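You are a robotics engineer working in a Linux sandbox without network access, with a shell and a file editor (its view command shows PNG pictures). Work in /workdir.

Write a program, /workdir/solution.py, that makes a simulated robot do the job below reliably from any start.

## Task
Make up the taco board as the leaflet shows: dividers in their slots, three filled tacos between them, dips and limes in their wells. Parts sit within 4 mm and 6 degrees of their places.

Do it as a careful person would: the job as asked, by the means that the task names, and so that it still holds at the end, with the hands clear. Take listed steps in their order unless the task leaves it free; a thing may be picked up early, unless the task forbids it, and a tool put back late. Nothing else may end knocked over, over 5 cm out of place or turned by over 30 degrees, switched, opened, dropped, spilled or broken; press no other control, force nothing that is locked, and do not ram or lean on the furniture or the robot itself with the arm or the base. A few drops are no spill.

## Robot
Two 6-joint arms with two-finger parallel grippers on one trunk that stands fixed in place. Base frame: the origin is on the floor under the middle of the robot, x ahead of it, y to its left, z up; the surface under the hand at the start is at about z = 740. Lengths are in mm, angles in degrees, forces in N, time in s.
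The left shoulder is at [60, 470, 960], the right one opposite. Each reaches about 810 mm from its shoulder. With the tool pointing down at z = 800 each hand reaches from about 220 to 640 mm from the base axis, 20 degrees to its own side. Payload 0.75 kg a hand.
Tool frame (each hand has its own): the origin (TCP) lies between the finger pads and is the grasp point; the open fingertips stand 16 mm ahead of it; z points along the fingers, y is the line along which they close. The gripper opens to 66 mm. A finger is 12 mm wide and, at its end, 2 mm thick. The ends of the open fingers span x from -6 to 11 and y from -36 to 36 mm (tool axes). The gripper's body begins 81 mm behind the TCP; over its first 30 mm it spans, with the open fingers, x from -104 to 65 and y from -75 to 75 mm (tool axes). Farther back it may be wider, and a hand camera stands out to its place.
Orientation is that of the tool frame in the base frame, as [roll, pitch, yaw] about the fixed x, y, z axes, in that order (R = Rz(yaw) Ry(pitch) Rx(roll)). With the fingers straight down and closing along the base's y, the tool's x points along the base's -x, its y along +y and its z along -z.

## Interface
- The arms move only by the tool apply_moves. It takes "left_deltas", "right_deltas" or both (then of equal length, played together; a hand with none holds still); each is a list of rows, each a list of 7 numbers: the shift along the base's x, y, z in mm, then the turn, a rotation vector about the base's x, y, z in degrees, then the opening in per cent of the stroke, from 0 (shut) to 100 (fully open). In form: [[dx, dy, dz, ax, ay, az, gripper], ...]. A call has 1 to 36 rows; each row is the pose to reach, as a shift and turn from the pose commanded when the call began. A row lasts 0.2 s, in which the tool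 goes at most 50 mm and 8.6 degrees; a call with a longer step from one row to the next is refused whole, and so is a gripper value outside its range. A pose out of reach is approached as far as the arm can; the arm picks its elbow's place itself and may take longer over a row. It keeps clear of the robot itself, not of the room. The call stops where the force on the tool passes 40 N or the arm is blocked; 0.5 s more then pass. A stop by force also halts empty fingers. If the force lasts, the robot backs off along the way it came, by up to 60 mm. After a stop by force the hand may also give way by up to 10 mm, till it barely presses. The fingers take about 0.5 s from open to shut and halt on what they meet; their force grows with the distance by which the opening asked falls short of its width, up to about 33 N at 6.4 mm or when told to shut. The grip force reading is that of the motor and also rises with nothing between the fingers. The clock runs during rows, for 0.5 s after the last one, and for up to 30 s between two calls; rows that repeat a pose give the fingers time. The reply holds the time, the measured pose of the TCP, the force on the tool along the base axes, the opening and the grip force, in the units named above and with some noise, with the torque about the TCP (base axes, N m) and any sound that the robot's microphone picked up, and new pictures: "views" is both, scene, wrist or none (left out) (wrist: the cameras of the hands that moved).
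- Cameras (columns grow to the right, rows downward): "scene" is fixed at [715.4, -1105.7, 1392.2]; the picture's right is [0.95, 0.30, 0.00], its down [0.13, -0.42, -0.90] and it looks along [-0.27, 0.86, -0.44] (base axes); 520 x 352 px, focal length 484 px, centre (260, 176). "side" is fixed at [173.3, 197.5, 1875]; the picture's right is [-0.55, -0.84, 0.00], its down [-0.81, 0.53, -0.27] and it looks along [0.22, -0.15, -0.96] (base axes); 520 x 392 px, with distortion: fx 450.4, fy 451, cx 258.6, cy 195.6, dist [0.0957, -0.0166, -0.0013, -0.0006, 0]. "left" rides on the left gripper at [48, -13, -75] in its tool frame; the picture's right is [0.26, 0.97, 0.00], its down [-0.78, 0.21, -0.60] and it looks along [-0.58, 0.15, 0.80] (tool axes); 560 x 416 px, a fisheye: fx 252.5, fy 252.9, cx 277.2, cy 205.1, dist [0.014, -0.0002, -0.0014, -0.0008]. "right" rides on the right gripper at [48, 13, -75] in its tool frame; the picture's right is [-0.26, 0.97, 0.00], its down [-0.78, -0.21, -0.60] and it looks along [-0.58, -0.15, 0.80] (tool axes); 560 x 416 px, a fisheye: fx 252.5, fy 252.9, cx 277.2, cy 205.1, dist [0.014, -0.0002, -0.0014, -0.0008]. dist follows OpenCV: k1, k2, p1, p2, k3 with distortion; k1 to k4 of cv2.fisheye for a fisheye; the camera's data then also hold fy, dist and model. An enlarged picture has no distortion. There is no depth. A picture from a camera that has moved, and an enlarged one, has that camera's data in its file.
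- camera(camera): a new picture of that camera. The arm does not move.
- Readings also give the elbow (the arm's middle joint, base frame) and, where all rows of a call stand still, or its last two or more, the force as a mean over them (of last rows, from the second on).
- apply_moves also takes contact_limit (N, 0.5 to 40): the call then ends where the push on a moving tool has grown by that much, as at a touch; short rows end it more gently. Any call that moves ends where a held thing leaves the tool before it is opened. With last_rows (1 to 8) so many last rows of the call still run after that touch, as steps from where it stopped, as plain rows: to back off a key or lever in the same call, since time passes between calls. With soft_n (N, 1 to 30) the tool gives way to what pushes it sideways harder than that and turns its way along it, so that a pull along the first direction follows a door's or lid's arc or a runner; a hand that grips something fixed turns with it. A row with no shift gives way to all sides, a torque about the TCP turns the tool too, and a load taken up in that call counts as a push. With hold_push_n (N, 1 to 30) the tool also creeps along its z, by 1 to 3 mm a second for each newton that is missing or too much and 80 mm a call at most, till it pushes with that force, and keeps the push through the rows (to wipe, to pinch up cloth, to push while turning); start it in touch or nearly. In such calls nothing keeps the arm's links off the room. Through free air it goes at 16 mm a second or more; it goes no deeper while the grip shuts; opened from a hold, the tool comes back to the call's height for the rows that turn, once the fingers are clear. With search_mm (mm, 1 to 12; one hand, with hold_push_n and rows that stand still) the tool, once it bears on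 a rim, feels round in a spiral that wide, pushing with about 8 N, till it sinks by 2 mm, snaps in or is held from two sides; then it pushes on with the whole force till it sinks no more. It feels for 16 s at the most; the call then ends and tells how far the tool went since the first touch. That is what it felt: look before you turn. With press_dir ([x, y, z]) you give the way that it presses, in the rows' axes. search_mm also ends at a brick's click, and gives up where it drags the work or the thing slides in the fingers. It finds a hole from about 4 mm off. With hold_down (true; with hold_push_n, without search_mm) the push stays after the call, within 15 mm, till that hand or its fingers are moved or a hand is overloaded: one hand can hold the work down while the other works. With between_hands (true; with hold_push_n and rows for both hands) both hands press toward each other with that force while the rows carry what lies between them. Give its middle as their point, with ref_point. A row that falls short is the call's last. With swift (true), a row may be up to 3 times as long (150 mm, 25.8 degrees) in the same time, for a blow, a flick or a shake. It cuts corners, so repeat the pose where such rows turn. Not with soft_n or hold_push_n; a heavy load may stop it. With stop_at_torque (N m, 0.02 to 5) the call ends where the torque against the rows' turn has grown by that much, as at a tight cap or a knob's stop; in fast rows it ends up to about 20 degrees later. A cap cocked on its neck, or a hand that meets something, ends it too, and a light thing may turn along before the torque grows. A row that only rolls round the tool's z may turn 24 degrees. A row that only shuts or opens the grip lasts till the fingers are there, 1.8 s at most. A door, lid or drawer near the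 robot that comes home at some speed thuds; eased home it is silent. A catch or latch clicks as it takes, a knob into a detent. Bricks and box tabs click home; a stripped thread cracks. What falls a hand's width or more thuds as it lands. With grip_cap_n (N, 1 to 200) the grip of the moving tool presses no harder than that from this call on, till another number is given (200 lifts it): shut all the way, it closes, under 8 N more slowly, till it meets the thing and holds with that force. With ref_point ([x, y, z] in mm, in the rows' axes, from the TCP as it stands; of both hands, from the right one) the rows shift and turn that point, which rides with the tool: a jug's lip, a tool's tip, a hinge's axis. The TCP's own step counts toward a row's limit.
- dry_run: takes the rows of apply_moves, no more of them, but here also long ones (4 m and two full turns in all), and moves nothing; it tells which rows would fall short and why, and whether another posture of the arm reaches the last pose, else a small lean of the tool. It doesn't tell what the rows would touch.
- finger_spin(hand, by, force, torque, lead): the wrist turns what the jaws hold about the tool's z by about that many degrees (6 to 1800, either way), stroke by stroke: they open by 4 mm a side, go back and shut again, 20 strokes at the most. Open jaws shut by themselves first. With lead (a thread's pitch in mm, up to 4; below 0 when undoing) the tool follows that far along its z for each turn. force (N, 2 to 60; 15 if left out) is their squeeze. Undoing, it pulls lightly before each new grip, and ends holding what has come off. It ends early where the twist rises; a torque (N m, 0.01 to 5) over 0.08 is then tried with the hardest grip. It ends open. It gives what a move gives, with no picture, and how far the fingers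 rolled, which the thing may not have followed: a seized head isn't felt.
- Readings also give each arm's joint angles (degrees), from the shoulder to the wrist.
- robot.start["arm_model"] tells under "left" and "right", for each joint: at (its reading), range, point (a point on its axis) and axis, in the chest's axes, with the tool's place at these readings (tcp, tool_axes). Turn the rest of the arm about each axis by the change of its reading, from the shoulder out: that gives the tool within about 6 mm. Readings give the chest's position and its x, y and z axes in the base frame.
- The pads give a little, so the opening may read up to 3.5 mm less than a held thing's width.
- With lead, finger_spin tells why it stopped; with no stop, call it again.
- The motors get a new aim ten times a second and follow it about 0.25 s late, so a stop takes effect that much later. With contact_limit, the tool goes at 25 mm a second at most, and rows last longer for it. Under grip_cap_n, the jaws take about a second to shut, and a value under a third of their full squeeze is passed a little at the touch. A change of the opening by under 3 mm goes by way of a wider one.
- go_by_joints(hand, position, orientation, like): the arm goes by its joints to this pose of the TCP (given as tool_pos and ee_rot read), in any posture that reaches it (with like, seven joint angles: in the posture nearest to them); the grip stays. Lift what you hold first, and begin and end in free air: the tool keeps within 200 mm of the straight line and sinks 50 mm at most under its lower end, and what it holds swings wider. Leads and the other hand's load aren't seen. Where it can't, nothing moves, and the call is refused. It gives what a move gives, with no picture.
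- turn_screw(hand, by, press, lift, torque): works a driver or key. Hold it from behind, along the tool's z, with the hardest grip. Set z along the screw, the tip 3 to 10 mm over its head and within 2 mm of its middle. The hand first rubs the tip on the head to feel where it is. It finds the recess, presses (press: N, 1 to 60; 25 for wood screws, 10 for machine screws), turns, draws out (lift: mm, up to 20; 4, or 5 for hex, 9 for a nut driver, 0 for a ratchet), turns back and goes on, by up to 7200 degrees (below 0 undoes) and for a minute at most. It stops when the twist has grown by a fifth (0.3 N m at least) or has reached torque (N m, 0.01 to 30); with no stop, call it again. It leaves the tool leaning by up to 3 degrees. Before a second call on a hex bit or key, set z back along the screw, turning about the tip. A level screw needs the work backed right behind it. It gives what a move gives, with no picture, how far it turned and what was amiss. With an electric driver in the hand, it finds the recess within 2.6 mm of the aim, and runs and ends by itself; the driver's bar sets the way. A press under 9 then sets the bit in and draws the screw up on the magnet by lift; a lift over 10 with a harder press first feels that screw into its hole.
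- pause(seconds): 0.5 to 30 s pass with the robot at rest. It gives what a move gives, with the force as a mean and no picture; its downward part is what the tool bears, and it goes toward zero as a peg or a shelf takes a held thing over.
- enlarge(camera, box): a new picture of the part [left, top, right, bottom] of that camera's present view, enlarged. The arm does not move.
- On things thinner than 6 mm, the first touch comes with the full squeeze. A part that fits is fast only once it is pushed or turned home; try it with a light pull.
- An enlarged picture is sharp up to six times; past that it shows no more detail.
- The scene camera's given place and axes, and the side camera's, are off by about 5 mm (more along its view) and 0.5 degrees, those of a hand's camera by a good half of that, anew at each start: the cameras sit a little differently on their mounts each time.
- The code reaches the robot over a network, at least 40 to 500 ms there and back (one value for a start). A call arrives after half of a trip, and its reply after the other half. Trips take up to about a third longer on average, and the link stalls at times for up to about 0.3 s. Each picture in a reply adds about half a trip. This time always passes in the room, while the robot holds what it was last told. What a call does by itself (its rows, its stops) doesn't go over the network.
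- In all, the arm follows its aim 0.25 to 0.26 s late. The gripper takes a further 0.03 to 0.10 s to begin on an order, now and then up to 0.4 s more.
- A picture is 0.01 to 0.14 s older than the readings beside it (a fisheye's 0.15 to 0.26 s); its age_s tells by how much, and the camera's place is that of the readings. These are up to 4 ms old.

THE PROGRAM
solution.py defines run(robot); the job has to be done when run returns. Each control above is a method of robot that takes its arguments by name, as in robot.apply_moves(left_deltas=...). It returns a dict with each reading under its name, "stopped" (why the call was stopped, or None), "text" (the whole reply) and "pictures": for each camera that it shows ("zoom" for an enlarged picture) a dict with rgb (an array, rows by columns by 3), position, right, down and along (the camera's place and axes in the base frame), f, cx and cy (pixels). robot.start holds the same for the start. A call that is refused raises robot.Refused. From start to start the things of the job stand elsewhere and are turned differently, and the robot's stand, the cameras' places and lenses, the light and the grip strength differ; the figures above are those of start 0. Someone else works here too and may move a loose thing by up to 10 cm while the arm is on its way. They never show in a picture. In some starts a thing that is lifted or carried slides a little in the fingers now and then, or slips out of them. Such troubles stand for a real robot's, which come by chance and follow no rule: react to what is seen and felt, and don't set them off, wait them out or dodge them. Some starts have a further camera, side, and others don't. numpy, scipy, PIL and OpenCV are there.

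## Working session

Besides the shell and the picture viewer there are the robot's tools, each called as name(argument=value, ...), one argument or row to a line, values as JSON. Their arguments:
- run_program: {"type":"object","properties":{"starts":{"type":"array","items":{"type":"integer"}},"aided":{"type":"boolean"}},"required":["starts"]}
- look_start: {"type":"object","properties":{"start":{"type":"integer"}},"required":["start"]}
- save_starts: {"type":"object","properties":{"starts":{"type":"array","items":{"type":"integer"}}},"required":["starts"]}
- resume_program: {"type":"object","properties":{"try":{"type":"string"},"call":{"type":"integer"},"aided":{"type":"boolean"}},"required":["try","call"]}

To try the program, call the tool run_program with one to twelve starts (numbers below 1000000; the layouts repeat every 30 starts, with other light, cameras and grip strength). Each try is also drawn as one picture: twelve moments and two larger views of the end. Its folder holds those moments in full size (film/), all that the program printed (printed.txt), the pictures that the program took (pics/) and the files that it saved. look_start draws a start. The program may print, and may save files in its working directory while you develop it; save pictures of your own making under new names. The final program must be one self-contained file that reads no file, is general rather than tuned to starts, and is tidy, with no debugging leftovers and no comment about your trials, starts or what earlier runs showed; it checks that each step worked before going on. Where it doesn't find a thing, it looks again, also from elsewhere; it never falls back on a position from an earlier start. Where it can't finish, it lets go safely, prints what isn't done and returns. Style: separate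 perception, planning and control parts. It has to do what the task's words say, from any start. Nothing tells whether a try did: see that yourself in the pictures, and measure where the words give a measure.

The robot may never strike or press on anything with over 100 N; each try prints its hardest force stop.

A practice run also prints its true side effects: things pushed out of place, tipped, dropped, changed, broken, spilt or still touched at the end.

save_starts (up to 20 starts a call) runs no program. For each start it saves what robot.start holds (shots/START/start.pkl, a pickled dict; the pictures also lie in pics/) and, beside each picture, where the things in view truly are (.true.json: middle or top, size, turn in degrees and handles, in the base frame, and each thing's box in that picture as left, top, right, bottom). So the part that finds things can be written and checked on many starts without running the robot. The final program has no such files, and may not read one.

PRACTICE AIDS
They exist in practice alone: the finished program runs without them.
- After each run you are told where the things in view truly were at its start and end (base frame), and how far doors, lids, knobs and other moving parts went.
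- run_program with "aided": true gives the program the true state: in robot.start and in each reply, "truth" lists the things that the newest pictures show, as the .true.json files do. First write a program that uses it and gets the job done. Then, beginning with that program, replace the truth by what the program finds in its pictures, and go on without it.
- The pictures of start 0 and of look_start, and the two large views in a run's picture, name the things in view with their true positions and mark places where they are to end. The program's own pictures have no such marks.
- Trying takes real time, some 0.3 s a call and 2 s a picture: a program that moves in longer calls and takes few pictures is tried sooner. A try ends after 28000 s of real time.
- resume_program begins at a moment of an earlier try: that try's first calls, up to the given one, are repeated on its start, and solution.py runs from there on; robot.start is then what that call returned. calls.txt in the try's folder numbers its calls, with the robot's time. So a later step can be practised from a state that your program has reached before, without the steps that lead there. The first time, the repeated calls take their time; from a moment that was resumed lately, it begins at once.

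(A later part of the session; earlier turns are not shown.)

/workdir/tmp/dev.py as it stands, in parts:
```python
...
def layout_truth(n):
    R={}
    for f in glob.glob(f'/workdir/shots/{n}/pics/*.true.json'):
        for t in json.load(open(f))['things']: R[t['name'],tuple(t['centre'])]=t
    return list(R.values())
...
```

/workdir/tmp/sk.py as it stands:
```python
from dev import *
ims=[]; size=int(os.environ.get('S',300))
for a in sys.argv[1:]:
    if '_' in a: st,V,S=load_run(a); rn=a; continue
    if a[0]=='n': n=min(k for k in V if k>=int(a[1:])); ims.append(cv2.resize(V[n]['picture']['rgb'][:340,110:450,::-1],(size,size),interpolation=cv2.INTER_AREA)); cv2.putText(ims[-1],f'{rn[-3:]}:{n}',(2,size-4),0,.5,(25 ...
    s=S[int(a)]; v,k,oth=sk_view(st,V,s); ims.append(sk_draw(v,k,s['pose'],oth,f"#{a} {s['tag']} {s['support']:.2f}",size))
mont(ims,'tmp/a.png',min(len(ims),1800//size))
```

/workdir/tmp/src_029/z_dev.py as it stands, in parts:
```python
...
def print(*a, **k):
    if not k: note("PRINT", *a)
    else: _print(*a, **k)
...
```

```bash
cd /workdir; cat src/e_planning.py
```

```text
# =============================================================================
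# Planning
# =============================================================================

@dataclass
class Grip:
    """How a kind is held: its width, the height of the point pinched, and how far the tips go past that."""

    width: float
    height: float
    depth: float
    offsets: tuple
    force: float


GRIPS = {
    DIVIDER: Grip(18.0, 29.0, 7.0, (0, -11, 11, -22, 22), 28.0),
    SHELL: Grip(51.0, 56.0, 10.0, (0,), 6.0),
    MEAT: Grip(25.0, 11.0, 6.0, (0, -16, 16, -32, 32), 10.0),
    CHEESE: Grip(24.0, 7.0, 3.0, (0, -14, 14, -28, 28), 8.0),
    TOMATO: Grip(25.0, 7.0, 3.0, (0,), 3.5),
    AVOCADO: Grip(25.0, 7.0, 3.0, (0,), 3.5),
    LIME: Grip(46.0, 25.0, 8.0, (0,), 6.0),
    CREAM: Grip(54.0, 25.0, 7.0, (0,), 14.0),
    SALSA: Grip(54.0, 25.0, 7.0, (0,), 14.0),
    UPENDED_DIVIDER: Grip(18.0, 45.0, 7.0, (0, -8, 8), 28.0),
    LYING_DIVIDER: Grip(44.0, 10.0, 5.0, (0, -11, 11, -22, 22), 28.0),
    UPENDED_MEAT: Grip(25.0, 66.0, 5.0, (-3, 3), 10.0),
    UPTURNED_LIME: Grip(46.0, 7.0, 3.0, (0,), 6.0),
}
GRIPS |= {ON_SIDE[kind]: replace(GRIPS[kind], width=22.0 if kind is MEAT else 12.0, height=18.0) for kind in FILLINGS}
GOES_ALONG = {MEAT: 0.4, CHEESE: 0.9, TOMATO: 1.0, AVOCADO: 1.0}  # the share of a filling's slide that the other layers make
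RELEASE_GAP = 3.5
LEANS = (0, 8, 16, 24, 30, 36, 41, 46, 50, 54, -8, -16, -24, -32, -40)
RECKLESS = 24.0  # the cost beyond which a move risks more harm than good
PAD_LEAN = 41  # leaning farther, a fingertip that presses down touches with its slippery flank


def finger_points():
    """Points on one finger, from its inner face outward."""
    depth, along, out = grid([0, 4, 8, 12, 17, 23, 30, 38, 47, 58, 70], [-1, 0, 1], [0, 1]).T
    return np.column_stack([along * np.minimum(6 + 0.36 * depth, 27.5),
                            np.where(out, np.minimum(2.5 + 0.42 * depth, 29), 0.085 * depth), depth])


FINGER = finger_points()
HAND_BODY = np.vstack([
    grid([-22, 24], [-76, -57, -38, 38, 57, 76], [90]), grid([-22, 24], [-76, 76], [120]),  # rail
    grid([-52], [-24, 0, 24], [86]), grid([-65], [-24, 0, 24], [98]),  # camera
    grid([45, 80, 115], [-25, 0, 25], [114]), grid([128], [-25, 25], [140]),  # bracket
    grid([-40, 40], [-40, 40], [165, 205, 250]),  # wrist
])


def hand_points(opening, shut=STROKE):
    """Points on the hand, and on the way that its fingertips take as they close to that width."""
    tips = [FINGER[FINGER[:, Z] == 0] + [0, width / 2, 0] for width in np.arange(shut, opening - 3, 8)]
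    finger = np.vstack([FINGER + [0, opening / 2, 0]] + tips)
    return np.vstack([finger, finger * [1, -1, 1], HAND_BODY])


def clearance(poses, points, things, floor=TABLE):
    """For each pose, the room that the points leave above or beside the things; less for points far out."""
    placed = apply(poses, points).reshape(-1, 3)
    gaps = np.minimum(placed[:, Z] - floor, 30.0)
    for thing in things:
        shape, local = thing.kind.shape, apply(inv(thing.pose), placed)
        near = np.flatnonzero(((local > shape.corners.min(0) - 30) & (local < shape.corners.max(0) + 30)).all(1))
        for planes in shape.covers:
            gaps[near] = np.minimum(gaps[near], (local[near] @ planes[:, :3].T + planes[:, 3]).max(1, initial=-99))
    return (gaps.reshape(-1, len(points)) - np.clip(0.06 * (points[:, Z] - 30), 0, 6)).min(1)


def hand_room(arm, poses, points, things):
    """The hand's clearance as it truly stands, and from the robot's body as the robot reckons it from its orders."""
    joints = arm.joints_for(poses)
    orders = arm.forward(joints - arm.sag(joints))
    return np.minimum(clearance(poses, points, things), clearance(orders, points, ROBOT_BODY, floor=0.0) - 7)


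def raised(arm, poses, rise):
    """The hand's poses lifted, and drawn toward the shoulder where the arm would fall short."""
    wrist = origin(poses) + HAND_LENGTH * poses[..., :3, Z] - arm.shoulder
    reach, radius = np.maximum(norm(wrist, axis=-1), 596.0), norm(wrist[..., :2], axis=-1)
    pull = np.minimum(np.sqrt(reach ** 2 - (wrist[..., Z] + rise) ** 2) / radius, 1) - 1
    return shift(wrist[..., X] * pull, wrist[..., Y] * pull, rise) @ poses


def hover(poses):
    """Where the hand waits to see what it is to grasp, or has just let go."""
    return shift(z=34.0) @ poses @ shift(z=32.0)


def strain(arm, poses, rise=34.0):
    """A cost for nearing the arm's limits on the way down to each pose."""
    slack = np.minimum(arm.slack(poses), arm.slack(shift(z=rise) @ poses))
    return np.where(slack > 0, np.exp(-slack / 6) + (arm.joints_for(poses)[..., 5] / 200) ** 2, np.inf)


def misgiving(part, poses):
    """A cost for coming to a part much as the hand did when it failed."""
    return sum(3 * np.exp(-(step_between(failure, poses) ** 2).sum(1) / 18 ** 2) for failure in part.failures)


@cache
def grasps(kind, askew=False):
    """The hand's poses in a part's frame as it comes and once it has squared the part, the widths to span, and costs."""
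    grip, height = GRIPS[kind], kind.shape.size[Z]
    twists, rolls, lifts = (0,), (0,), (0, 5) if kind is MEAT else (0,)
    if askew:
        twists += (-18, 18, -35, 35, -48, 48) if kind.period else ()
        rolls += (-8, 8, -16, 16) + ((-25, 25) if kind.upright is DIVIDER else ())
        lifts = (3, 8) if kind is MEAT else lifts
    offset, flip, twist, roll, lift, lean = grid(grip.offsets, kind.flips, twists, rolls, lifts, LEANS).T
    pinch = shift(offset, 0, grip.height + lift + 2.5 * np.sin(np.radians(abs(lean))) + 0.12 * abs(roll)) @ turn(Z, flip)
    tips = turn(Y, -lean) @ shift(z=-grip.depth)
    hands, spans = pinch @ turn(Z, twist) @ turn(X, roll) @ tips, np.full(len(lean), grip.width)
    costs = (((lean - 5) / 32) ** 2 + (offset / 22) ** 2 + (twist / (12 if kind.shape is SLICE else 22)) ** 2
             + (roll / 8) ** 2 + (lift / 5) ** 2)
    if askew and kind.period:
        x, y, z = np.moveaxis(apply(inv(hands), prism(kind.shape.points[::3, :2], height - 1, height - 6)), -1, 0)
        between = (z > 0) & (abs(x) < 6 + 0.36 * z)
        low, high = np.where(between, y, 0).min(1), np.where(between, y, 0).max(1)
        hands, spans = hands @ shift(y=(low + high) / 2), np.maximum(2 * np.ceil((high - low) / 2), grip.width)
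    usable = (spans <= STROKE - 5) & (spans * np.cos(np.radians(twist)) > grip.width - 1)
    return hands[usable], (pinch @ tips)[usable], spans[usable], costs[usable]


def symmetries(kind):
    return turn(Z, np.arange(0, 360, kind.period or 15))


def pick_costs(arm, part, hands, spans, others):
    """For hand poses in the part's frame: the cost of picking it up so, and the opening to come with."""
    poses = part.pose @ hands
    base = strain(arm, poses) + misgiving(part, poses)
    costs, openings = np.full(len(poses), np.inf), np.zeros(len(poses))
    for width, gap in itertools.product(np.unique(spans), (7.0, 4.5, 2.5)):
        index, opening = np.flatnonzero(np.isfinite(base) & (spans == width)), min(width + 2 * gap, STROKE)
        room = np.minimum(hand_room(arm, poses[index], hand_points(opening, width), others),
                          hand_room(arm, hover(poses[index]), hand_points(STROKE), others) - 3)
        cost = base[index] + np.where(room > -3, 0.4 * np.maximum(3.5 - room, 0) ** 2, np.inf) + 40 / (opening - width) ** 2
        openings[index] = np.where(cost < costs[index], opening, openings[index])
        costs[index] = np.minimum(cost, costs[index])
    return costs, openings


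def release_rise(kind, poses, others):
    """How far above each pose the fingers must stay, as they do not fit down into a shell."""
    rises, points = np.zeros(len(poses)), hand_points(GRIPS[kind].width + RELEASE_GAP)
    most, room = (56.0, 1.8) if kind in FILLINGS else (4.0, 0.8)
    for step in most / 2 ** np.arange(1, 7):
        rises += step * (clearance(shift(z=rises + step) @ poses, points, others) < room)
    return np.where(rises < 0.98 * most, rises, np.inf)


def place_costs(arm, kind, poses, others):
    costs = strain(arm, poses, 65.0 if kind in FILLINGS else 45.0)
    index = np.flatnonzero(np.isfinite(costs))
    rises = release_rise(kind, poses[index], others)
    room = clearance(shift(z=np.minimum(rises, 99)) @ poses[index], HAND_BODY, others)
    costs[index] += rises / 20 + (np.maximum(10 - room, 0) / 6) ** 2
    return costs


@dataclass
class Move:
    """The hand's pose in a part's frame to take it and to hold it, and where the part is to stand.

    The manner is to carry the part, to drag it under the fingertips, or to shove it a little by its sides.
    A final move ends in the part's place.
    """

    cost: float
    arm: ArmModel
    part: Thing
    grasp: np.ndarray
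    hold: np.ndarray
    opening: float
    goal: np.ndarray
    final: bool
    manner: str = "carry"


def cheapest(moves):
    return min(moves, key=lambda move: move.cost)


class Options:
    """For each of a set of grasps, the cheapest way for one arm to pick a part up with it."""

    def __init__(self, arm, part, others, askew=False):
        self.arm, self.part = arm, part
        self.hands, self.holds, spans, own_costs = grasps(part.kind, askew)
        turns = symmetries(part.kind)
        costs, openings = (values.reshape(len(turns), -1) for values in pick_costs(
            arm, part, (turns[:, None] @ self.hands).reshape(-1, 4, 4), np.tile(spans, len(turns)), others))
        self.costs, self.turns = costs.min(0) + own_costs, turns[costs.argmin(0)]
        self.openings = np.choose(costs.argmin(0), openings)

    def move(self, further_costs, goals, final):
        best = np.argmin(self.costs + further_costs)
        spin = self.turns[best]
        return Move((self.costs + further_costs)[best], self.arm, self.part, spin @ self.hands[best],
                    spin @ self.holds[best], self.openings[best], goals[best] @ inv(spin), final)


def tipping_ways(hands):
    """For each grasp, the way of a quarter turn that leaves the hand leaning about as far the other way, or 0."""
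    leans = -np.degrees(np.arcsin(hands[:, X, Z]))
    return (leans > 44) * 1 - (leans < -34)


def endings(arm, kind, goal, others):
    """For each plain grasp, the cost of setting the part in its place, or of righting it, and the turn in which to."""
    hands = grasps(kind)[0]
    if kind in TOPPLED:
        return np.where((tipping_ways(hands) == 0) & (kind in TURNABLE), np.inf, 5.0), np.broadcast_to(goal, hands.shape)
    goals = goal @ symmetries(kind)
    costs = place_costs(arm, kind, (goals[:, None] @ hands).reshape(-1, 4, 4), others).reshape(len(goals), -1)
    return costs.min(0), goals[costs.argmin(0)]


def resting_spots(kind, things, bare):
    """Poses on the board, the trays and the bare table where a part can stand for a while, well clear of all else."""
    turns = turn(Z, np.arange(0, kind.period or 1, 30))
    body = np.vstack([kind.shape.points[::4], [0, 0, 0]]) * [1, 1, 0] + [0, 0, 16]
    body = np.vstack([body, body * [0.5, 0.5, 1]])

    def every_way(points):
        return (shift(*points.T)[:, None] @ turns).reshape(-1, 4, 4)

    def clear(poses, obstacles):
        return poses[clearance(poses, body, [Thing(thing.kind, shift(z=40) @ thing.pose) for thing in obstacles]) > 12]

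    spots = [] if kind.upright is DIVIDER else [clear(every_way(bare), things)]
    for floor in (thing for thing in things if thing.kind in FLOORS):
        half = floor.kind.shape.size[:2] / 2
        pitch, margin = (12, 3) if floor.kind is BOARD else (24, 16)
        local = every_way(grid(*[np.arange(-limit, limit, pitch) for limit in half], [FLOORS[floor.kind]]))
        foot = apply(local, prism(kind.shape.footprint, 0))[..., :2]
        fits = (abs(foot) < half - margin).all((1, 2))
        if floor.kind is BOARD:
            core = (foot + foot.mean(1, keepdims=True)) / 2
            for hole in HOLES:
                fits &= ~(abs(core - hole.mean(0)) < np.ptp(hole, axis=0) / 2 + 3).all(2).any(1)
        spots.append(clear(floor.pose @ local[fits], [thing for thing in things if thing.kind not in FLOORS]))
    return np.vstack(spots)


def relays(part, finishes, spots, others, askew):
    """Moves to resting spots from which an arm can take the part on to its place, rather not at the table's edge."""
    kind, turns = part.kind, symmetries(part.kind)
    hands, *_, own_costs = grasps(kind)

    def reach_costs(arm, poses, costs):
        few = np.argsort(costs)[:12]
        return (strain(arm, spots[:, None, None] @ turns[:, None] @ poses[few]) + costs[few]).min((1, 2))

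    starts = [Options(arm, part, others, askew) for arm in finishes]
    risks = 1.5 * np.exp((origin(spots)[:, X].min(initial=np.inf) - origin(spots)[:, X]) / 40)
    bounds = (risks + np.min([reach_costs(start.arm, start.holds, start.costs) for start in starts], 0)
              + np.min([reach_costs(arm, hands, own_costs + costs) for arm, (costs, _) in finishes.items()], 0))
    moves = []
    for index in np.argsort(bounds)[:60]:
        if bounds[index] + 0.8 >= min((move.cost for move in moves), default=np.inf):
            break
        resting = Thing(kind, spots[index])
        onward = risks[index] + min(Options(arm, resting, others).move(*finishes[arm], True).cost for arm in finishes)
        for start in starts:
            few = np.argsort(start.costs)[:12]
            costs = np.full((len(turns), len(start.holds)), np.inf)
            costs[:, few] = pick_costs(start.arm, resting, (turns[:, None] @ start.holds[few]).reshape(-1, 4, 4),
                                       GRIPS[kind].width, others)[0].reshape(len(turns), -1)
            moves.append(start.move(costs.min(0) + onward, resting.pose @ turns[costs.argmin(0)], False))
    return moves


def rightings(part, finishes, spots, others):
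    """Moves that give a toppled part a quarter turn about the closing line and stand it on a resting spot."""
    kind, righted = part.kind, part.kind.righted
    spots = (spots[:, None] @ symmetries(righted)).reshape(-1, 4, 4)
    for arm in finishes:
        start = Options(arm, part, others)
        ways = tipping_ways(start.holds)
        for grasp in [index for index in np.argsort(start.costs) if ways[index] and np.isfinite(start.costs[index])][:4]:
            goals = spots @ kind.tipped(ways[grasp])
            costs = press_costs(arm, goals @ start.holds[grasp], STROKE, others, 5.0 if kind is UPENDED_MEAT else 10.0)
            for index in np.argsort(costs)[:60:10]:
                resting = Thing(righted, spots[index])
                onward = min(Options(other, resting, others).move(*finishes[other], True).cost for other in finishes)
                further = np.where(np.arange(len(ways)) == grasp, 2 * costs[index] + min(onward, 20) / 3, np.inf)
                yield start.move(further, [goals[index]] * len(ways), False)


def presses(kind, levers=(0,), asides=(0, -6, 6), twists=range(0, 360, 15)):
    """The hand's poses in a part's frame with the fingertips on its top, and their costs."""
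    twist, lean, aside, lever = grid(twists, [lean for lean in LEANS if lean <= PAD_LEAN], asides, levers).T
    hands = shift(lever, aside, kind.shape.size[Z]) @ turn(Z, twist) @ turn(Y, -lean) @ shift(6 * np.sign(lean))
    return hands, (lean / 45) ** 2 + abs(aside) / 5 + abs(lever - levers[0]) / 25


def press_costs(arm, poses, opening, others, room=3.0):
    """The cost of touching down at each pose, where the hand would like to have that much room."""
    costs = strain(arm, poses, 4 * room) / 2
    index = np.flatnonzero(np.isfinite(costs))
    costs[index] += 9 * np.maximum(1 - hand_room(arm, poses[index], hand_points(opening), others) / room, 0) ** 2
    return costs


def slides_to(arm, part, goals, others, hands, costs, opening=0.0, final=False):
    """For each goal, the best of these presses to slide a part there under the fingertips."""
    costs = costs + misgiving(part, part.pose @ hands) + press_costs(arm, part.pose @ hands, opening, others)
    few = np.argsort(costs)[:120]
    for goal in goals:
        halfway = nudged(part.pose, step_between(part.pose, goal) / 2)
        totals = costs[few] + sum(press_costs(arm, pose @ hands[few], opening, others) for pose in (halfway, goal))
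        hand = hands[few[totals.argmin()]]
        yield Move(totals.min(), arm, part, hand, hand, opening, goal, final, "drag")


def nudge_goal(part, place, scene):
    """Where to drag a filling so that it and the layers that go along with it share the error, and where to press it.

    A filling that lies askew is swung about one end instead.
    """
    x, y, _, yaw = scene.error(part, place)
    if abs(yaw) > 4.0:
        end = np.copysign(part.kind.shape.size[X] / 2, -y * yaw) * np.sign(part.pose[:3, X] @ scene.board.pose[:3, X])
        return part.pose @ shift(end) @ turn(Z, -np.clip(0.6 * yaw, -5, 5)) @ shift(-end), -0.6 * end
    layers = scene.layers(place)
    errors = np.array([[x, y]] + [scene.error(layer, own)[:2] for own, layer in layers.items()])
    shares = np.array([[1.0]] + [[GOES_ALONG[layer.kind]] for layer in layers.values()])
    ways = grid(*[np.arange(-20, 20.1, 0.5)] * 2)
    way = ways[np.argmin((norm(errors + shares * ways[:, None], axis=2) ** 4).sum(1) + 0.3 * norm(ways, axis=1))]
    return shift(*scene.board.pose[:2, :2] @ way) @ part.pose, 0.0


def slides(part, bearings, others):
    """Poses to which a part can slide in a line, farthest first; straight away from the robot, it may push fillings."""
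    waist = part.kind.shape.points[::3] * [1, 1, 0] + [0, 0, 6]
    for bearing in bearings:
        poses = shift(*np.outer(turn(Z, bearing)[:2, X], np.arange(0, 391 if bearing else 61, 10))) @ part.pose
        room = clearance(poses, waist, [thing for thing in others
                                        if thing.kind is not BEAM and (bearing or thing.kind not in FILLINGS)])
        x, y, _ = origin(poses).T
        free = (room >= min(room[0] - 1, 5)) & (x > min(x[0] - 3, 260)) & (abs(y) < max(abs(y[0]) + 10, 500))
        yield from poses[np.minimum.accumulate(free)][:1:-3]


def drags(arms, part, others):
    """Drags after which a part can be picked up better than now, at once or after one more away from the robot."""
    def pick_cost(pose):
        return min(Options(arm, Thing(part.kind, pose), others, True).costs.min() for arm in arms)

    nearest = min((thing for thing in others if thing.kind in FLOORS), key=lambda thing: norm(thing.middle - part.middle))
    ends = list(slides(part, np.append(np.arange(0, 360, 30), heading(nearest.pose) + np.arange(0, 360, 90)), others))
    ways = presses(part.kind, part.kind.shape.size[X] * np.array([0] if part.kind.shape is SLICE else [0, -0.33, 0.33]))
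    moves, present = [], pick_cost(part.pose)
    for move in map(cheapest, zip(*[slides_to(arm, part, ends, others, *ways, opening=8.0) for arm in arms])):
        if move.cost < 9 + np.sum(misgiving(part, (part.pose @ move.grasp)[None])):
            end = move.goal
            onward = min(pick_cost(end), pick_cost(next(slides(Thing(part.kind, end), [0], others), end)) + 3)
            if onward < present - 1.5:
                moves.append(replace(move, cost=move.cost + onward + norm(origin(end) - origin(part.pose)) / 80))
    return moves


def topples(arms, part, others):
    """Drags by one upper edge of a filling that has fallen on its side, to lay it flat."""
    for arm, side in itertools.product(arms, (-1, 1)):
        hands, costs = presses(part.kind, asides=[0.2 * part.kind.shape.size[Y] * side], twists=(0, 180))
        move = next(slides_to(arm, part, [part.pose @ shift(y=22 * side)], others, hands, costs))
        flat = grounded(move.goal, others)
        room = clearance(flat[None], part.kind.righted.shape.points, others)[0]
        yield replace(move, cost=move.cost + min(max(-room, 0), 12), goal=flat)


def shove(arm, shell, place, scene):
    """The move that shifts a shell by its sides, so that it and its fillings share what error is left."""
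    offsets = np.array([origin(part.pose) - origin(shell.pose) for part in [shell, *scene.layers(place).values()]])
    x, y, _ = origin(scene.goal(place)) - (offsets.min(0) + offsets.max(0)) / 2
    goal = shift(x, y, origin(shell.pose)[Z]) @ turn(Z, heading(shell.pose) - scene.error(shell, place)[3])
    options = Options(arm, shell, scene.things(shell))
    return replace(options.move(0.0, options.turns, True), goal=goal, manner="shove")


class Planner:
    """Chooses the next move toward filling a place."""

    def __init__(self, arms, scene):
        self.arms, self.scene = arms, scene

    def next_move(self, place):
        """Set right or clear away what lies on the place, or else fetch a part; None if no move is found."""
        scene = self.scene
        ghost = Thing(place.kind, scene.goal(place))
        for part in sorted(scene.loose, key=lambda part: -part.top):
            if not place.sunk and scene.sits(part, place, 20):
                return self._set_right(part, place)
            if overlap(part, ghost) > 0:
                own = next(other for other in [place] + scene.places
                           if other.kind is part.kind.upright and other not in scene.placed)
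                return self._fetch([part], own, [] if own is place else [ghost])
        parts = [part for part in scene.loose if part.kind.upright is place.kind]
        return (self._fetch([part for part in parts if part.kind in TOPPLED], place, [])
                or self._fetch([part for part in parts if part.kind not in TOPPLED], place, []))

    def _set_right(self, part, place):
        """The best move for a shell or filling that is nearly in its place."""
        scene = self.scene
        if part.kind is SHELL:
            best = cheapest(shove(arm, part, place, scene) for arm in self.arms)
        else:
            goal, lever = nudge_goal(part, place, scene)
            best = cheapest(next(slides_to(arm, part, [goal], scene.things(part), *presses(part.kind, [lever]), final=True))
                            for arm in self.arms)
        return best if best.cost < 2 * RECKLESS else None

    def _finishes(self, kind, place, others):
        return {arm: endings(arm, kind, self.scene.goal(place), others) for arm in self.arms}

    def _moves(self, stage, part, place, others):
        kind, bare = part.kind, self.scene.bare
        if kind not in GRIPS:
            return []
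        if stage == "drag":
            return drags(self.arms, part, others) if kind in (*FILLINGS, LYING_DIVIDER) else []
        if stage != "direct":
            return relays(part, self._finishes(kind, place, others), resting_spots(kind, others, bare), others, stage == "askew")
        if kind in TURNABLE:
            return rightings(part, self._finishes(kind.righted, place, others), resting_spots(kind.righted, others, bare), others)
        if kind in TOPPLED:
            return topples(self.arms, part, others)
        return [Options(arm, part, others).move(*finish, True) for arm, finish in self._finishes(kind, place, others).items()]

    def _fetch(self, parts, place, kept_clear):
        """The best move that brings one of the parts nearer to the place, and into it unless another is to be kept clear."""
        def effort(move):
            return move.cost + (0.0 if move.final else 2.5 if move.manner == "carry" else 6.0)

        moves, stages = [], [("direct", 7.0), ("relay", 10.0), ("askew", 11.0), ("drag", RECKLESS)]
        for stage, enough in stages[1:] if kept_clear else stages:
            for part in parts:
                moves += self._moves(stage, part, place, self.scene.things(part) + kept_clear)
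            best = min(moves, key=effort, default=None)
            if best and effort(best) < enough:
                return best
        return None


def eased(length, speed):
    """Fractions of a way, one for each row, that start and end gently."""
    rows = int(np.ceil(max(2, 1.7 * length / speed, 1.8 * length ** (1 / 3))))
    time = np.arange(1, rows + 1) / rows
    return time ** 3 * (10 - 15 * time + 6 * time ** 2)


def straight(start, end, speed=14.0):
    step = step_between(start, end)
    return np.array([nudged(start, part * step) for part in eased(max(norm(step[:3]), 4 * norm(step[3:])), speed)])


def swing(arm, stations, speed):
    """A path by the joints from the first pose to the last that passes near those between."""
    def way(joints):
        steps = step_between(arm.hand(joints[:-1]), arm.hand(joints[1:]))
        return np.append(0, np.cumsum(np.maximum(norm(steps[:, :3], axis=1), 5.6 * norm(steps[:, 3:], axis=1)) + 1e-6))

    def along(lengths):
        return np.column_stack([np.interp(lengths, marks, column) for column in dense.T])

    corners = arm.joints_for(np.array(stations))
    dense = np.vstack([np.linspace(a, b, 8) for a, b in zip(corners, corners[1:])])
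    marks = way(dense)
    lengths = eased(marks[-1], speed) * marks[-1]
    blend = np.minimum(np.minimum(lengths, marks[-1] - lengths), 25.0)
    return arm.hand((along(lengths - blend) + along(lengths) + along(lengths + blend)) / 3)


def route(arm, start, end, points, things, speed):
    """The lowest path on which the points that ride with the hand keep clear of the things."""
    heights = np.array([origin(start)[Z], origin(end)[Z]])
    needed = min(14.0, clearance(np.array([start, end]), points, things).min() - 1.5)
    paths = []
    for rise in (0, 15, 30, 45, 60, 80, 100, 130, 170, 220):
        lifts = np.maximum(heights.min() + rise - heights, 0)
        stations = [start, raised(arm, start, lifts[0]), raised(arm, end, lifts[1]), end]
        paths.append((clearance(swing(arm, stations, 15.0), points, things).min(), -rise, stations))
        if paths[-1][0] >= needed:
            break
    return swing(arm, max(paths)[2], speed)


def vantage(arm, target, aside=0.0, back=0.0, height=1220.0, spin=20.0):
    """A pose within the robot's width that points the fingers at the target, with the wrist that high, aside and back."""
    offset = target[:2] - arm.shoulder[:2]
    bearing = np.degrees(np.arctan2(offset[1], offset[0])) + aside * arm.sign
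    radius = np.clip(norm(offset) - back, 200.0, np.sqrt(585.0 ** 2 - (height - arm.shoulder[Z]) ** 2))
    wrist = origin(shift(*arm.shoulder[:2], height) @ turn(Z, bearing) @ shift(radius))
    up = unit(wrist - target)
    left = unit(np.cross(up, turn(Z, bearing)[:3, X]))
    pose = shift(*wrist)
    pose[:3, :3] = np.transpose([np.cross(left, up), left, up])
    pose = pose @ turn(Z, spin * arm.sign) @ shift(z=-HAND_LENGTH)
    juts_out = (arm.sign * apply(pose, hand_points(STROKE))[:, Y]).max() > BEAM.shape.size[Y] / 2
    return vantage(arm, target, aside - 4, back, height, spin) if juts_out and aside > -60 else pose
```

```bash
cd /workdir; X=zzz W=170 tmp/lg.sh 029_start354 174 200 | grep -v 'fallen\|found [^m]' | head -50; cat src/c_arm.py
```

```text
174 move meat right drag 12.94 8.0 [750.8 -224. 740 ] [724.8 -239. 740 ] [-90 0 -41.] [32. 1.5 22.7]
175 #112 tray tray [-3.9 6.9 0 0 0 1.5] 0.76 0.16 0.15
175 #113 locate meat [0.8 -1.4 -0.1 0 0 -0.4] 0.44 0.83 1.0
175 gauged [-0.3 2.9 3. 0 0 -0.1] 0.44
178 settle [1.2 1. 1.4] [-0.6 0.2 1.5]
179 touch [2.1 0.3 6.6] way [-26.8 -16.4 0 ] 0.0
181 dragged [-7.4 -2.5 -17.2] -10.67
181 opened 8.3 [0 0 0.]
182 #114 locate meat [0 -17.2 -0.1 0 0 -2.7] 0.24 0.13 1.0
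182 PRINT Looking again: the meat is not where it was expected.
185 found meat [757.8 -220.4 744.8] 117.35 10.1 1.22
185 move meat right drag 9.37 8.0 [757.8 -220.4 744.8] [717.8 -220.5 744.8] [-105. 0 -36.] [-1.3 1.3 22.3]
186 #115 locate meat [0 0 0 0 0 0.1] 0.57 0.78 1.0
186 PRINT Looking again: the meat stands otherwise than expected.
186 PRINT Looking again: no meat is in sight and in reach.
198 found meat [759.3 -221.7 740 ] 116.67 0.0 1.0
198 PRINT Looking again: no meat is in sight and in reach.
# =============================================================================
# Model of an arm
# =============================================================================

# The hand frame lies between the fingertips: z points back to the wrist, x away
# from the hand's camera, y along the closing line.
TOOL_TO_HAND = shift(z=16.0) @ turn(Y, 180.0)
UPPER_ARM, FOREARM, HAND_LENGTH = 305.9, 300.0, 215.7
STROKE = 66.0

# How far an arm may differ from its readings: joint zeros, place of the shoulder,
# place and turn of the hand's camera.
ERROR_SPREAD = np.array([1.5, 1.0, 1.0, 3.0, 2.0, 3.0] + [7.0, 7.0, 4.0] + [2.5, 2.5, 4.0] + [0.3] * 3)


class ArmModel:
    """Kinematics of one arm, as read from its motors and as it truly stands."""

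    def __init__(self, side, start):
        self.side = side
        self.sign = 1 if side == "left" else -1
        self.shoulder = np.array([60.0, 470.0 * self.sign, 960.0])
        self.errors = np.zeros(len(ERROR_SPREAD))
        self.balance = np.ones(3)
        picture = start["pictures"][side]
        camera = shift(*picture["position"])
        camera[:3, :3] = Rotation.from_matrix(
            np.transpose([picture["right"], picture["down"], picture["along"]])).as_matrix()
        self.nominal_mount = inv(self.read_pose(start)) @ camera

    def read_pose(self, reply):
        tool = shift(*reply[self.side + "_tool_pos"])
        tool[:3, :3] = Rotation.from_euler("xyz", reply[self.side + "_ee_rot"], degrees=True).as_matrix()
        return tool @ TOOL_TO_HAND

    def forward(self, joints):
        q = np.moveaxis(joints, -1, 0)
        return (shift(*self.shoulder) @ turn(Z, q[0]) @ turn(Y, q[1]) @ shift(z=UPPER_ARM)
                @ turn(Y, q[2]) @ shift(z=FOREARM) @ turn(Z, q[3]) @ turn(Y, q[4]) @ turn(Z, q[5])
                @ shift(z=HAND_LENGTH) @ turn(Y, 180.0))

    def inverse(self, pose):
        x, y, z = np.moveaxis(origin(pose) + HAND_LENGTH * pose[..., :3, Z] - self.shoulder, -1, 0)
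        bend = (x * x + y * y + z * z - UPPER_ARM ** 2 - FOREARM ** 2) / (2 * UPPER_ARM * FOREARM)
        elbow = np.arccos(np.clip(bend, -1, 1))
        lift = np.arctan2(np.hypot(x, y), z) - np.arctan2(FOREARM * np.sin(elbow), UPPER_ARM + FOREARM * np.cos(elbow))
        swing = np.arctan2(y, x)
        wrist = turn(Y, -np.degrees(lift + elbow)) @ turn(Z, -np.degrees(swing)) @ pose @ turn(Y, 180.0)
        return np.degrees(np.stack([swing, lift, elbow,
                                    np.arctan2(wrist[..., 1, 2], wrist[..., 0, 2]),
                                    np.arccos(np.clip(wrist[..., 2, 2], -1, 1)),
                                    np.arctan2(wrist[..., 2, 1], -wrist[..., 2, 0])], -1))

    def hand(self, joints, errors=None):
        """True pose of the hand at these joint readings."""
        errors = self.errors if errors is None else errors
        return shift(*errors[6:9]) @ self.forward(joints + errors[:6])

    def mount(self, errors=None):
        """True pose of the camera in the hand frame."""
        return nudged(self.nominal_mount, (self.errors if errors is None else errors)[9:])

    def camera(self, joints, errors=None):
        return self.hand(joints, errors) @ self.mount(errors)

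    def joints_for(self, pose):
        """Joint readings at which the hand truly has this pose."""
        return self.inverse(shift(*-self.errors[6:9]) @ pose) - self.errors[:6]

    @staticmethod
    def sag(joints):
        """How far the arm's weight turns each joint beyond its order."""
        q = np.moveaxis(joints, -1, 0)
        angles = np.radians([q[1], q[1] + q[2], q[3], q[4]])
        (upper, fore, twist, bend), cos = np.sin(angles), np.cos(angles)
        return np.stack([0 * upper, 0.1 + 1.05 * upper + 0.66 * fore, 0.39 * fore - 0.02, -0.64 * fore * twist * bend,
                         0.31 * (cos[1] * bend + fore * cos[2] * cos[3]), 0 * upper], -1)

    def slack(self, pose):
        """Degrees left to the nearest joint limit, stretched elbow or straight wrist."""
        joints = self.joints_for(pose)
        low = np.array([-80.0, -40.0, 15.0, -110.0, 10.0, -168.0])
        high = np.array([80.0, 80.5, 163.0, 110.0, 106.0, 168.0])
        return np.minimum(joints - low, high - joints).min(-1)
```

```bash
cd /workdir; export OMP_NUM_THREADS=1; S=440 python3 tmp/sk.py 029_start354 n175 n182 n186 n184; python3 - <<'E'
import sys; sys.path.insert(0,'tmp')
from dev import *
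for t in layout_truth(24): print(t['name'],t['centre'],t.get('yaw'),t.get('size'))
E
ls runs | grep -E 'start(24|54|84|324|354)$'; sed -n 1,209p src/b_things.py | grep -n -i 'tray\|FLOORS'
```

```text
taco board [553.0, 147.0, 752.0] -89.0 [320.0, 220.0, 24.0]
taco divider [409.0, 568.0, 766.0] -90.0 [18.0, 70.0, 44.0]
taco divider [409.0, 508.0, 766.0] -90.0 [18.0, 70.0, 44.0]
taco divider [409.0, 448.0, 766.0] -90.0 [18.0, 70.0, 44.0]
taco divider [409.0, 388.0, 766.0] -90.0 [18.0, 70.0, 44.0]
stand-up shell [377.0, 670.0, 770.0] -68.0 [51.0, 124.0, 59.0]
taco meat portion [602.0, -112.0, 754.0] 4.0 [25.0, 99.0, 20.0]
cheese stick [479.0, -78.0, 750.0] -90.0 [24.0, 84.0, 12.0]
tomato slice [333.0, 213.0, 746.0] 111.0 [25.0, 58.0, 12.0]
stand-up shell [569.0, 478.0, 774.0] -90.0 [51.0, 124.0, 59.0]
taco meat portion [745.0, -230.0, 750.0] -152.0 [25.0, 99.0, 20.0]
cheese stick [331.0, 107.0, 746.0] -21.0 [24.0, 84.0, 12.0]
avocado slice [379.0, -134.0, 750.0] -90.0 [25.0, 58.0, 12.0]
stand-up shell [553.0, 401.0, 774.0] -102.0 [51.0, 124.0, 59.0]
taco meat portion [538.0, -166.0, 754.0] 16.0 [25.0, 99.0, 20.0]
cheese stick [443.0, -195.0, 750.0] 105.0 [24.0, 84.0, 12.0]
020_start54
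022_start54
024_start324
029_start354
6:TRAY_FLOOR = 4.0
97:def tray_shape(length=350.0, width=280.0, height=14.0, rim=7.0):
101:                 prism(rectangle(length, width), 0, TRAY_FLOOR), pitch=12.0)
170:TRAY = Kind("tray", tray_shape(), 180, ("grey",))
171:TRAY_RIM = replace(TRAY, shape=Shape(prism(rectangle(*TRAY.shape.size[:2]), 12.0, 16.0), pitch=5.0))
182:FLOORS = {TRAY: TRAY_FLOOR, BOARD: BOARD_TOP}
```

View /workdir/tmp/a.png

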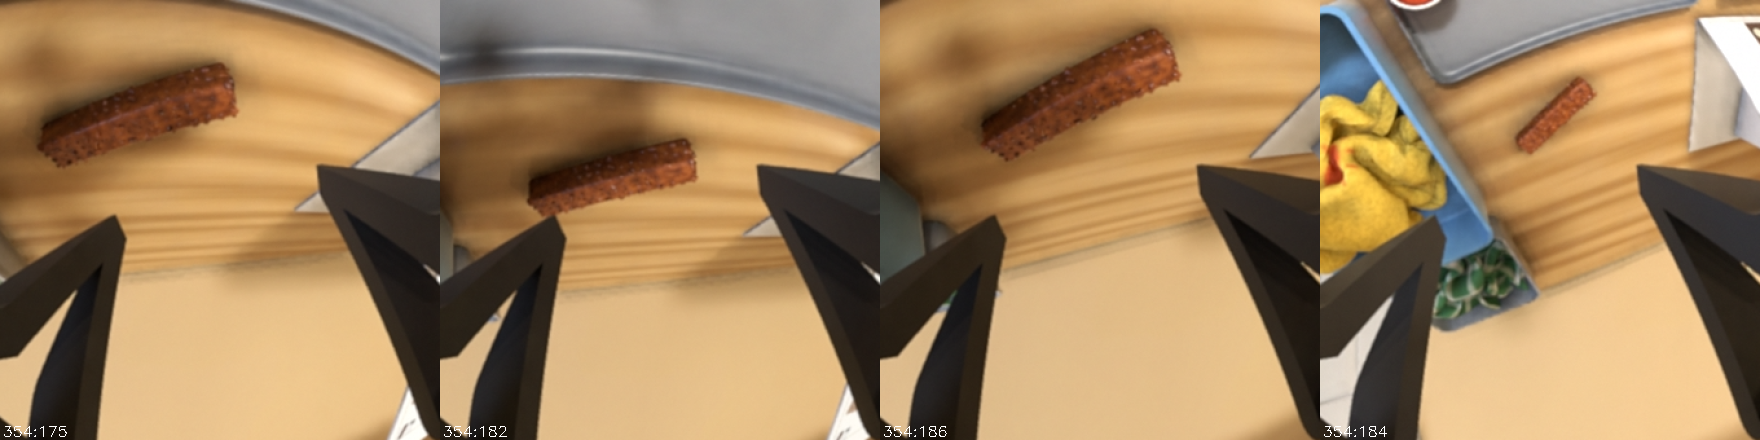

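```bash
cd /workdir; for r in 020_start54 022_start54 024_start324; do echo $r; grep -E 'move .*drag|touch|dragged|PRINT' runs/$r/log.txt | grep -v 'drag-f' | sed -e 's/  */ /g' | cut -c1-150 | head -24; done; sed -n 178,184p runs/029_start354/calls.txt | cut -c1-400; cat src/f_control.py
```

```text
020_start54
[164 633s] PRINT Looking again: the fingers missed the meat.
[169 652s] PRINT Looking again: the fingers missed the meat.
[175 673s] PRINT Looking again: the fingers missed the meat.
[183 699s] PRINT Looking again: the fingers missed the meat.
[183 699s] PRINT Looking again: no meat is in sight and in reach.
[195 751s] PRINT Looking again: no meat is in sight and in reach.
[208 808s] PRINT Looking again: no meat is in sight and in reach.
[222 878s] PRINT Not in place: meat, cheese, cheese, cheese, tomato slice, avocado slice, tomato slice, lime, lime, salsa dip, cream dip.
022_start54
[116 453s] PRINT Looking again: the meat slipped out of the fingers.
[128 505s] PRINT Looking again: the meat slipped out of the fingers.
[140 572s] PRINT Looking again: the meat slipped out of the fingers.
[153 628s] PRINT Looking again: the meat slipped out of the fingers.
[167 692s] PRINT Looking again: the meat can't be placed as it is held.
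[170 706s] move meat left drag 0.06 8.0 [399. 32.7 750.8] [369.2 29.3 750.8] [-90.7 -60. 80. ] [ -4.9 -13.5 6.7]
024_start324
[108 421s] PRINT Looking again: the shell can't be placed as it is held.
[152 575s] touch [-0.7 0.3 1.7] way [ 1.5 -0.5 0. ] 0.0
[154 578s] dragged [-1.6 0.5 -0.1] 1.49
[155 580s] dragged [ 0.8 -0.5 -0.1] 1.5
[185 699s] PRINT Looking again: the fingers missed the meat.
[191 719s] PRINT Looking again: the fingers missed the meat.
[191 719s] PRINT Looking again: no meat is in sight and in reach.
[203 771s] PRINT Looking again: no meat is in sight and in reach.
[220 852s] PRINT Looking again: the meat stands otherwise than expected.
[220 852s] PRINT Looking again: no meat is in sight and in reach.
[239 935s] PRINT Looking again: the fingers missed the meat.
[240 943s] PRINT Not in place: meat, cheese, cheese, cheese, tomato slice, avocado slice, tomato slice, lime, lime, salsa dip, cream dip.
178 633.5 s apply_moves
179 635.4 s apply_moves
180 637.2 s apply_moves
181 640.0 s apply_moves
182 644.4 s apply_moves
183 648.5 s apply_moves
184 653.5 s apply_moves


# =============================================================================
# Control
# =============================================================================

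class Setback(Exception):
    """A step did not work, and the job goes on from a new look."""


class Shifted(Setback):
    """Seen from near, things stand otherwise than the move was planned for."""


class BoardAstray(Setback):
    """The board isn't where it was."""


class Drive:
    """Moves one arm along paths of true hand poses, making up for sag and joint friction.

    A joint stands still until its order lies beyond a certain play, so each order leads
    its joint by that play.  A Kalman filter learns from the readings what is left over:
    the offset of the robot's commanded pose, more sag, more play, and the load's weight.
    """

    ROW_SHIFT, ROW_TURN, MOST_ROWS = 48.0, 8.3, 36
    OFFSET, SAG, PLAY, LOAD = slice(0, 6), slice(6, 12), slice(12, 18), slice(18, 19)
    SOFTNESS = np.degrees([1, 1, 1, 4, 4, 4]) / 140e3
    NOISE = np.array([0.35] * 3 + [0.16] * 3)

    def __init__(self, robot, model):
        self.robot, self.model, self.side = robot, model, model.side
        self.grip = STROKE
        self.sense, self.learnt = np.zeros(6), np.zeros(19)
        self.doubt = np.diag([1.5, 1.5, 2.0, 0.4, 0.4, 0.3] + [0.02, 0.1, 0.1, 0.05, 0.05, 0.02]
                             + [0.03, 0.08, 0.05, 0.04, 0.04, 0.04] + [0.0]) ** 2
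        self._read(robot.start)
        self.order = self._order_for(self.joints) + [0, 0.31, 0.07, 0, 0, 0]

    @property
    def pose(self):
        return self.model.hand(self.joints)

    def follow(self, *legs, openings=None, look=False, free=True):
        """Go along the legs, each with its opening; free says that the hand is to end without touching."""
        rows, joints, travel = [], self.joints, np.zeros(6)
        for leg, opening in zip(legs, openings or [self.grip] * len(legs)):
            aims = self.model.joints_for(leg)
            for index, aim in enumerate(aims):
                ahead = aims[index:] - joints
                ahead = ahead[(abs(ahead) > 0.025).argmax(0), range(6)]
                sense = np.where(abs(ahead) > 0.025, np.sign(ahead), self.sense if index else 0)
                changed, self.sense = sense != self.sense, sense
                if index == 0 and changed.any():
                    rows.append(np.append(self._order_for(joints), opening))
                travel = np.where(changed, 0, travel) + abs(aim - joints)
                joints = aim
                rows.append(np.append(self._order_for(joints), opening))
        self._send(rows + rows[-1:] * (2 if look else 1), look)
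        if free and not self.stopped and abs(self.joints - joints).max() < 8.0:
            self._learn((travel > 0.15) & (self.sense != 0))

    def settle(self, pose, play):
        """Correct the hand's pose till it is no farther than that to the side of the given one."""
        for _ in range(3):
            gap = origin(self.pose) - origin(pose)
            if self.stopped or max(norm(gap[:2]), abs(gap[Z]) / 2.5, norm(step_between(pose, self.pose)[3:])) < play:
                return
            self.follow(straight(self.pose, pose))
            note("   settle", gap, origin(self.pose) - origin(pose))  #DEV

    def set_fingers(self, opening, force=None):
        self._send([np.append(self.order, opening)] * 3, **({} if force is None else {"grip_cap_n": force}))

    def expect_load(self, weight):
        """Make up for this weight from now on; one below zero presses down."""
        self._forget(self.LOAD, 0.5 * max(weight, 0))
        self.learnt[self.LOAD] = weight

    def _tool(self, joints):
        return self.model.forward(joints) @ inv(TOOL_TO_HAND)

    def _jacobian(self, joints):
        """The tool's shift in the base's axes and turn in its own, for a degree of each joint."""
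        here, moved = self._tool(joints), self._tool(joints + 0.01 * np.eye(6))
        return np.hstack([origin(moved) - origin(here), step_between(here, moved)[:, 3:]]).T / 0.01

    def _effects(self, jacobian):
        """What each state of the filter adds to the orders."""
        return np.column_stack([-inv(jacobian), np.eye(6), np.diag(self.sense), np.degrees(jacobian[Z]) * self.SOFTNESS])

    def _order_for(self, joints):
        play = [0.14, 0.76 + 0.57 * np.sin(np.radians(joints[1])), 0.35, 0.08, 0.15, 0.13]
        return joints - self.model.sag(joints) + self.sense * play + self._effects(self._jacobian(joints)) @ self.learnt

    def _learn(self, moved):
        effects = self._effects(self._jacobian(self.joints))[moved]
        noise = effects[:, self.OFFSET] * self.NOISE
        self.doubt[self.SAG, self.SAG] += np.diag([0.004, 0.02, 0.015, 0.01, 0.01, 0.005]) ** 2
        spread = effects @ self.doubt @ effects.T + noise @ noise.T + 0.03 ** 2 * np.eye(len(effects))
        surprise = (self.order - self._order_for(self.joints))[moved]
        gain = self.doubt @ effects.T @ inv(spread) / max(1.0, surprise @ inv(spread) @ surprise / 20)
        self.learnt += gain @ surprise
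        self.doubt -= gain @ effects @ self.doubt
        offset = self.learnt[self.OFFSET]
        tool = shift(*offset[:3]) @ nudged(self._tool(self.order), offset * [0, 0, 0, 1, 1, 1])
        self.order, self.learnt[self.OFFSET] = self.model.inverse(tool @ TOOL_TO_HAND), 0

    def _forget(self, states, spread):
        self.doubt[states], self.doubt[:, states] = 0, 0
        self.doubt[states, states] = np.diag(np.atleast_1d(spread)) ** 2

    def _doubt_order(self):
        self._forget(self.OFFSET, [10.0, 10.0, 14.0, 2.0, 2.0, 1.0])

    def _read(self, reply):
        self.joints = self.model.inverse(self.model.read_pose(reply))
        self.opening = reply[self.side + "_opening"]
        self.picture = (reply.get("pictures") or {}).get(self.side)
        self.stopped = bool(reply.get("stopped")) or "out of reach" in reply.get("text", "")
        self.lost_hold = "left the tool" in reply.get("text", "")
        if self.stopped:
            self.order = self._order_for(self.joints)
            self._doubt_order()

    def _send(self, aims, look=False, **options):
        rows, last = [], self.order
        for *order, opening in aims:
            step = step_between(self._tool(last), self._tool(np.array(order)))
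            pieces = int(max(norm(step[:3]) / self.ROW_SHIFT, norm(step[3:]) / self.ROW_TURN)) + 1
            rows += [np.append(row, opening) for row in np.linspace(last, order, pieces + (pieces > 2) + 1)[1:]]
            last = np.array(order)
        for first in range(0, len(rows), self.MOST_ROWS):
            batch = np.array(rows[first:first + self.MOST_ROWS])
            start, poses = self._tool(self.order), self._tool(batch[:, :6])
            turns = Rotation.from_matrix(poses[:, :3, :3] @ start[:3, :3].T).as_rotvec(degrees=True)
            deltas = np.column_stack([origin(poses) - origin(start), turns, np.minimum(batch[:, 6] / STROKE, 1) * 100])
            views = "wrist" if look and first + self.MOST_ROWS >= len(rows) else "none"
            try:
                reply = self.robot.apply_moves(**{self.side + "_deltas": deltas.tolist()}, views=views, **options)
            except self.robot.Refused as refusal:
                raise Setback(f"a move was refused ({refusal})") from refusal
            self.order, self.grip = batch[-1, :6], batch[-1, 6]
            self._read(reply)
            if self.stopped:
                return
```

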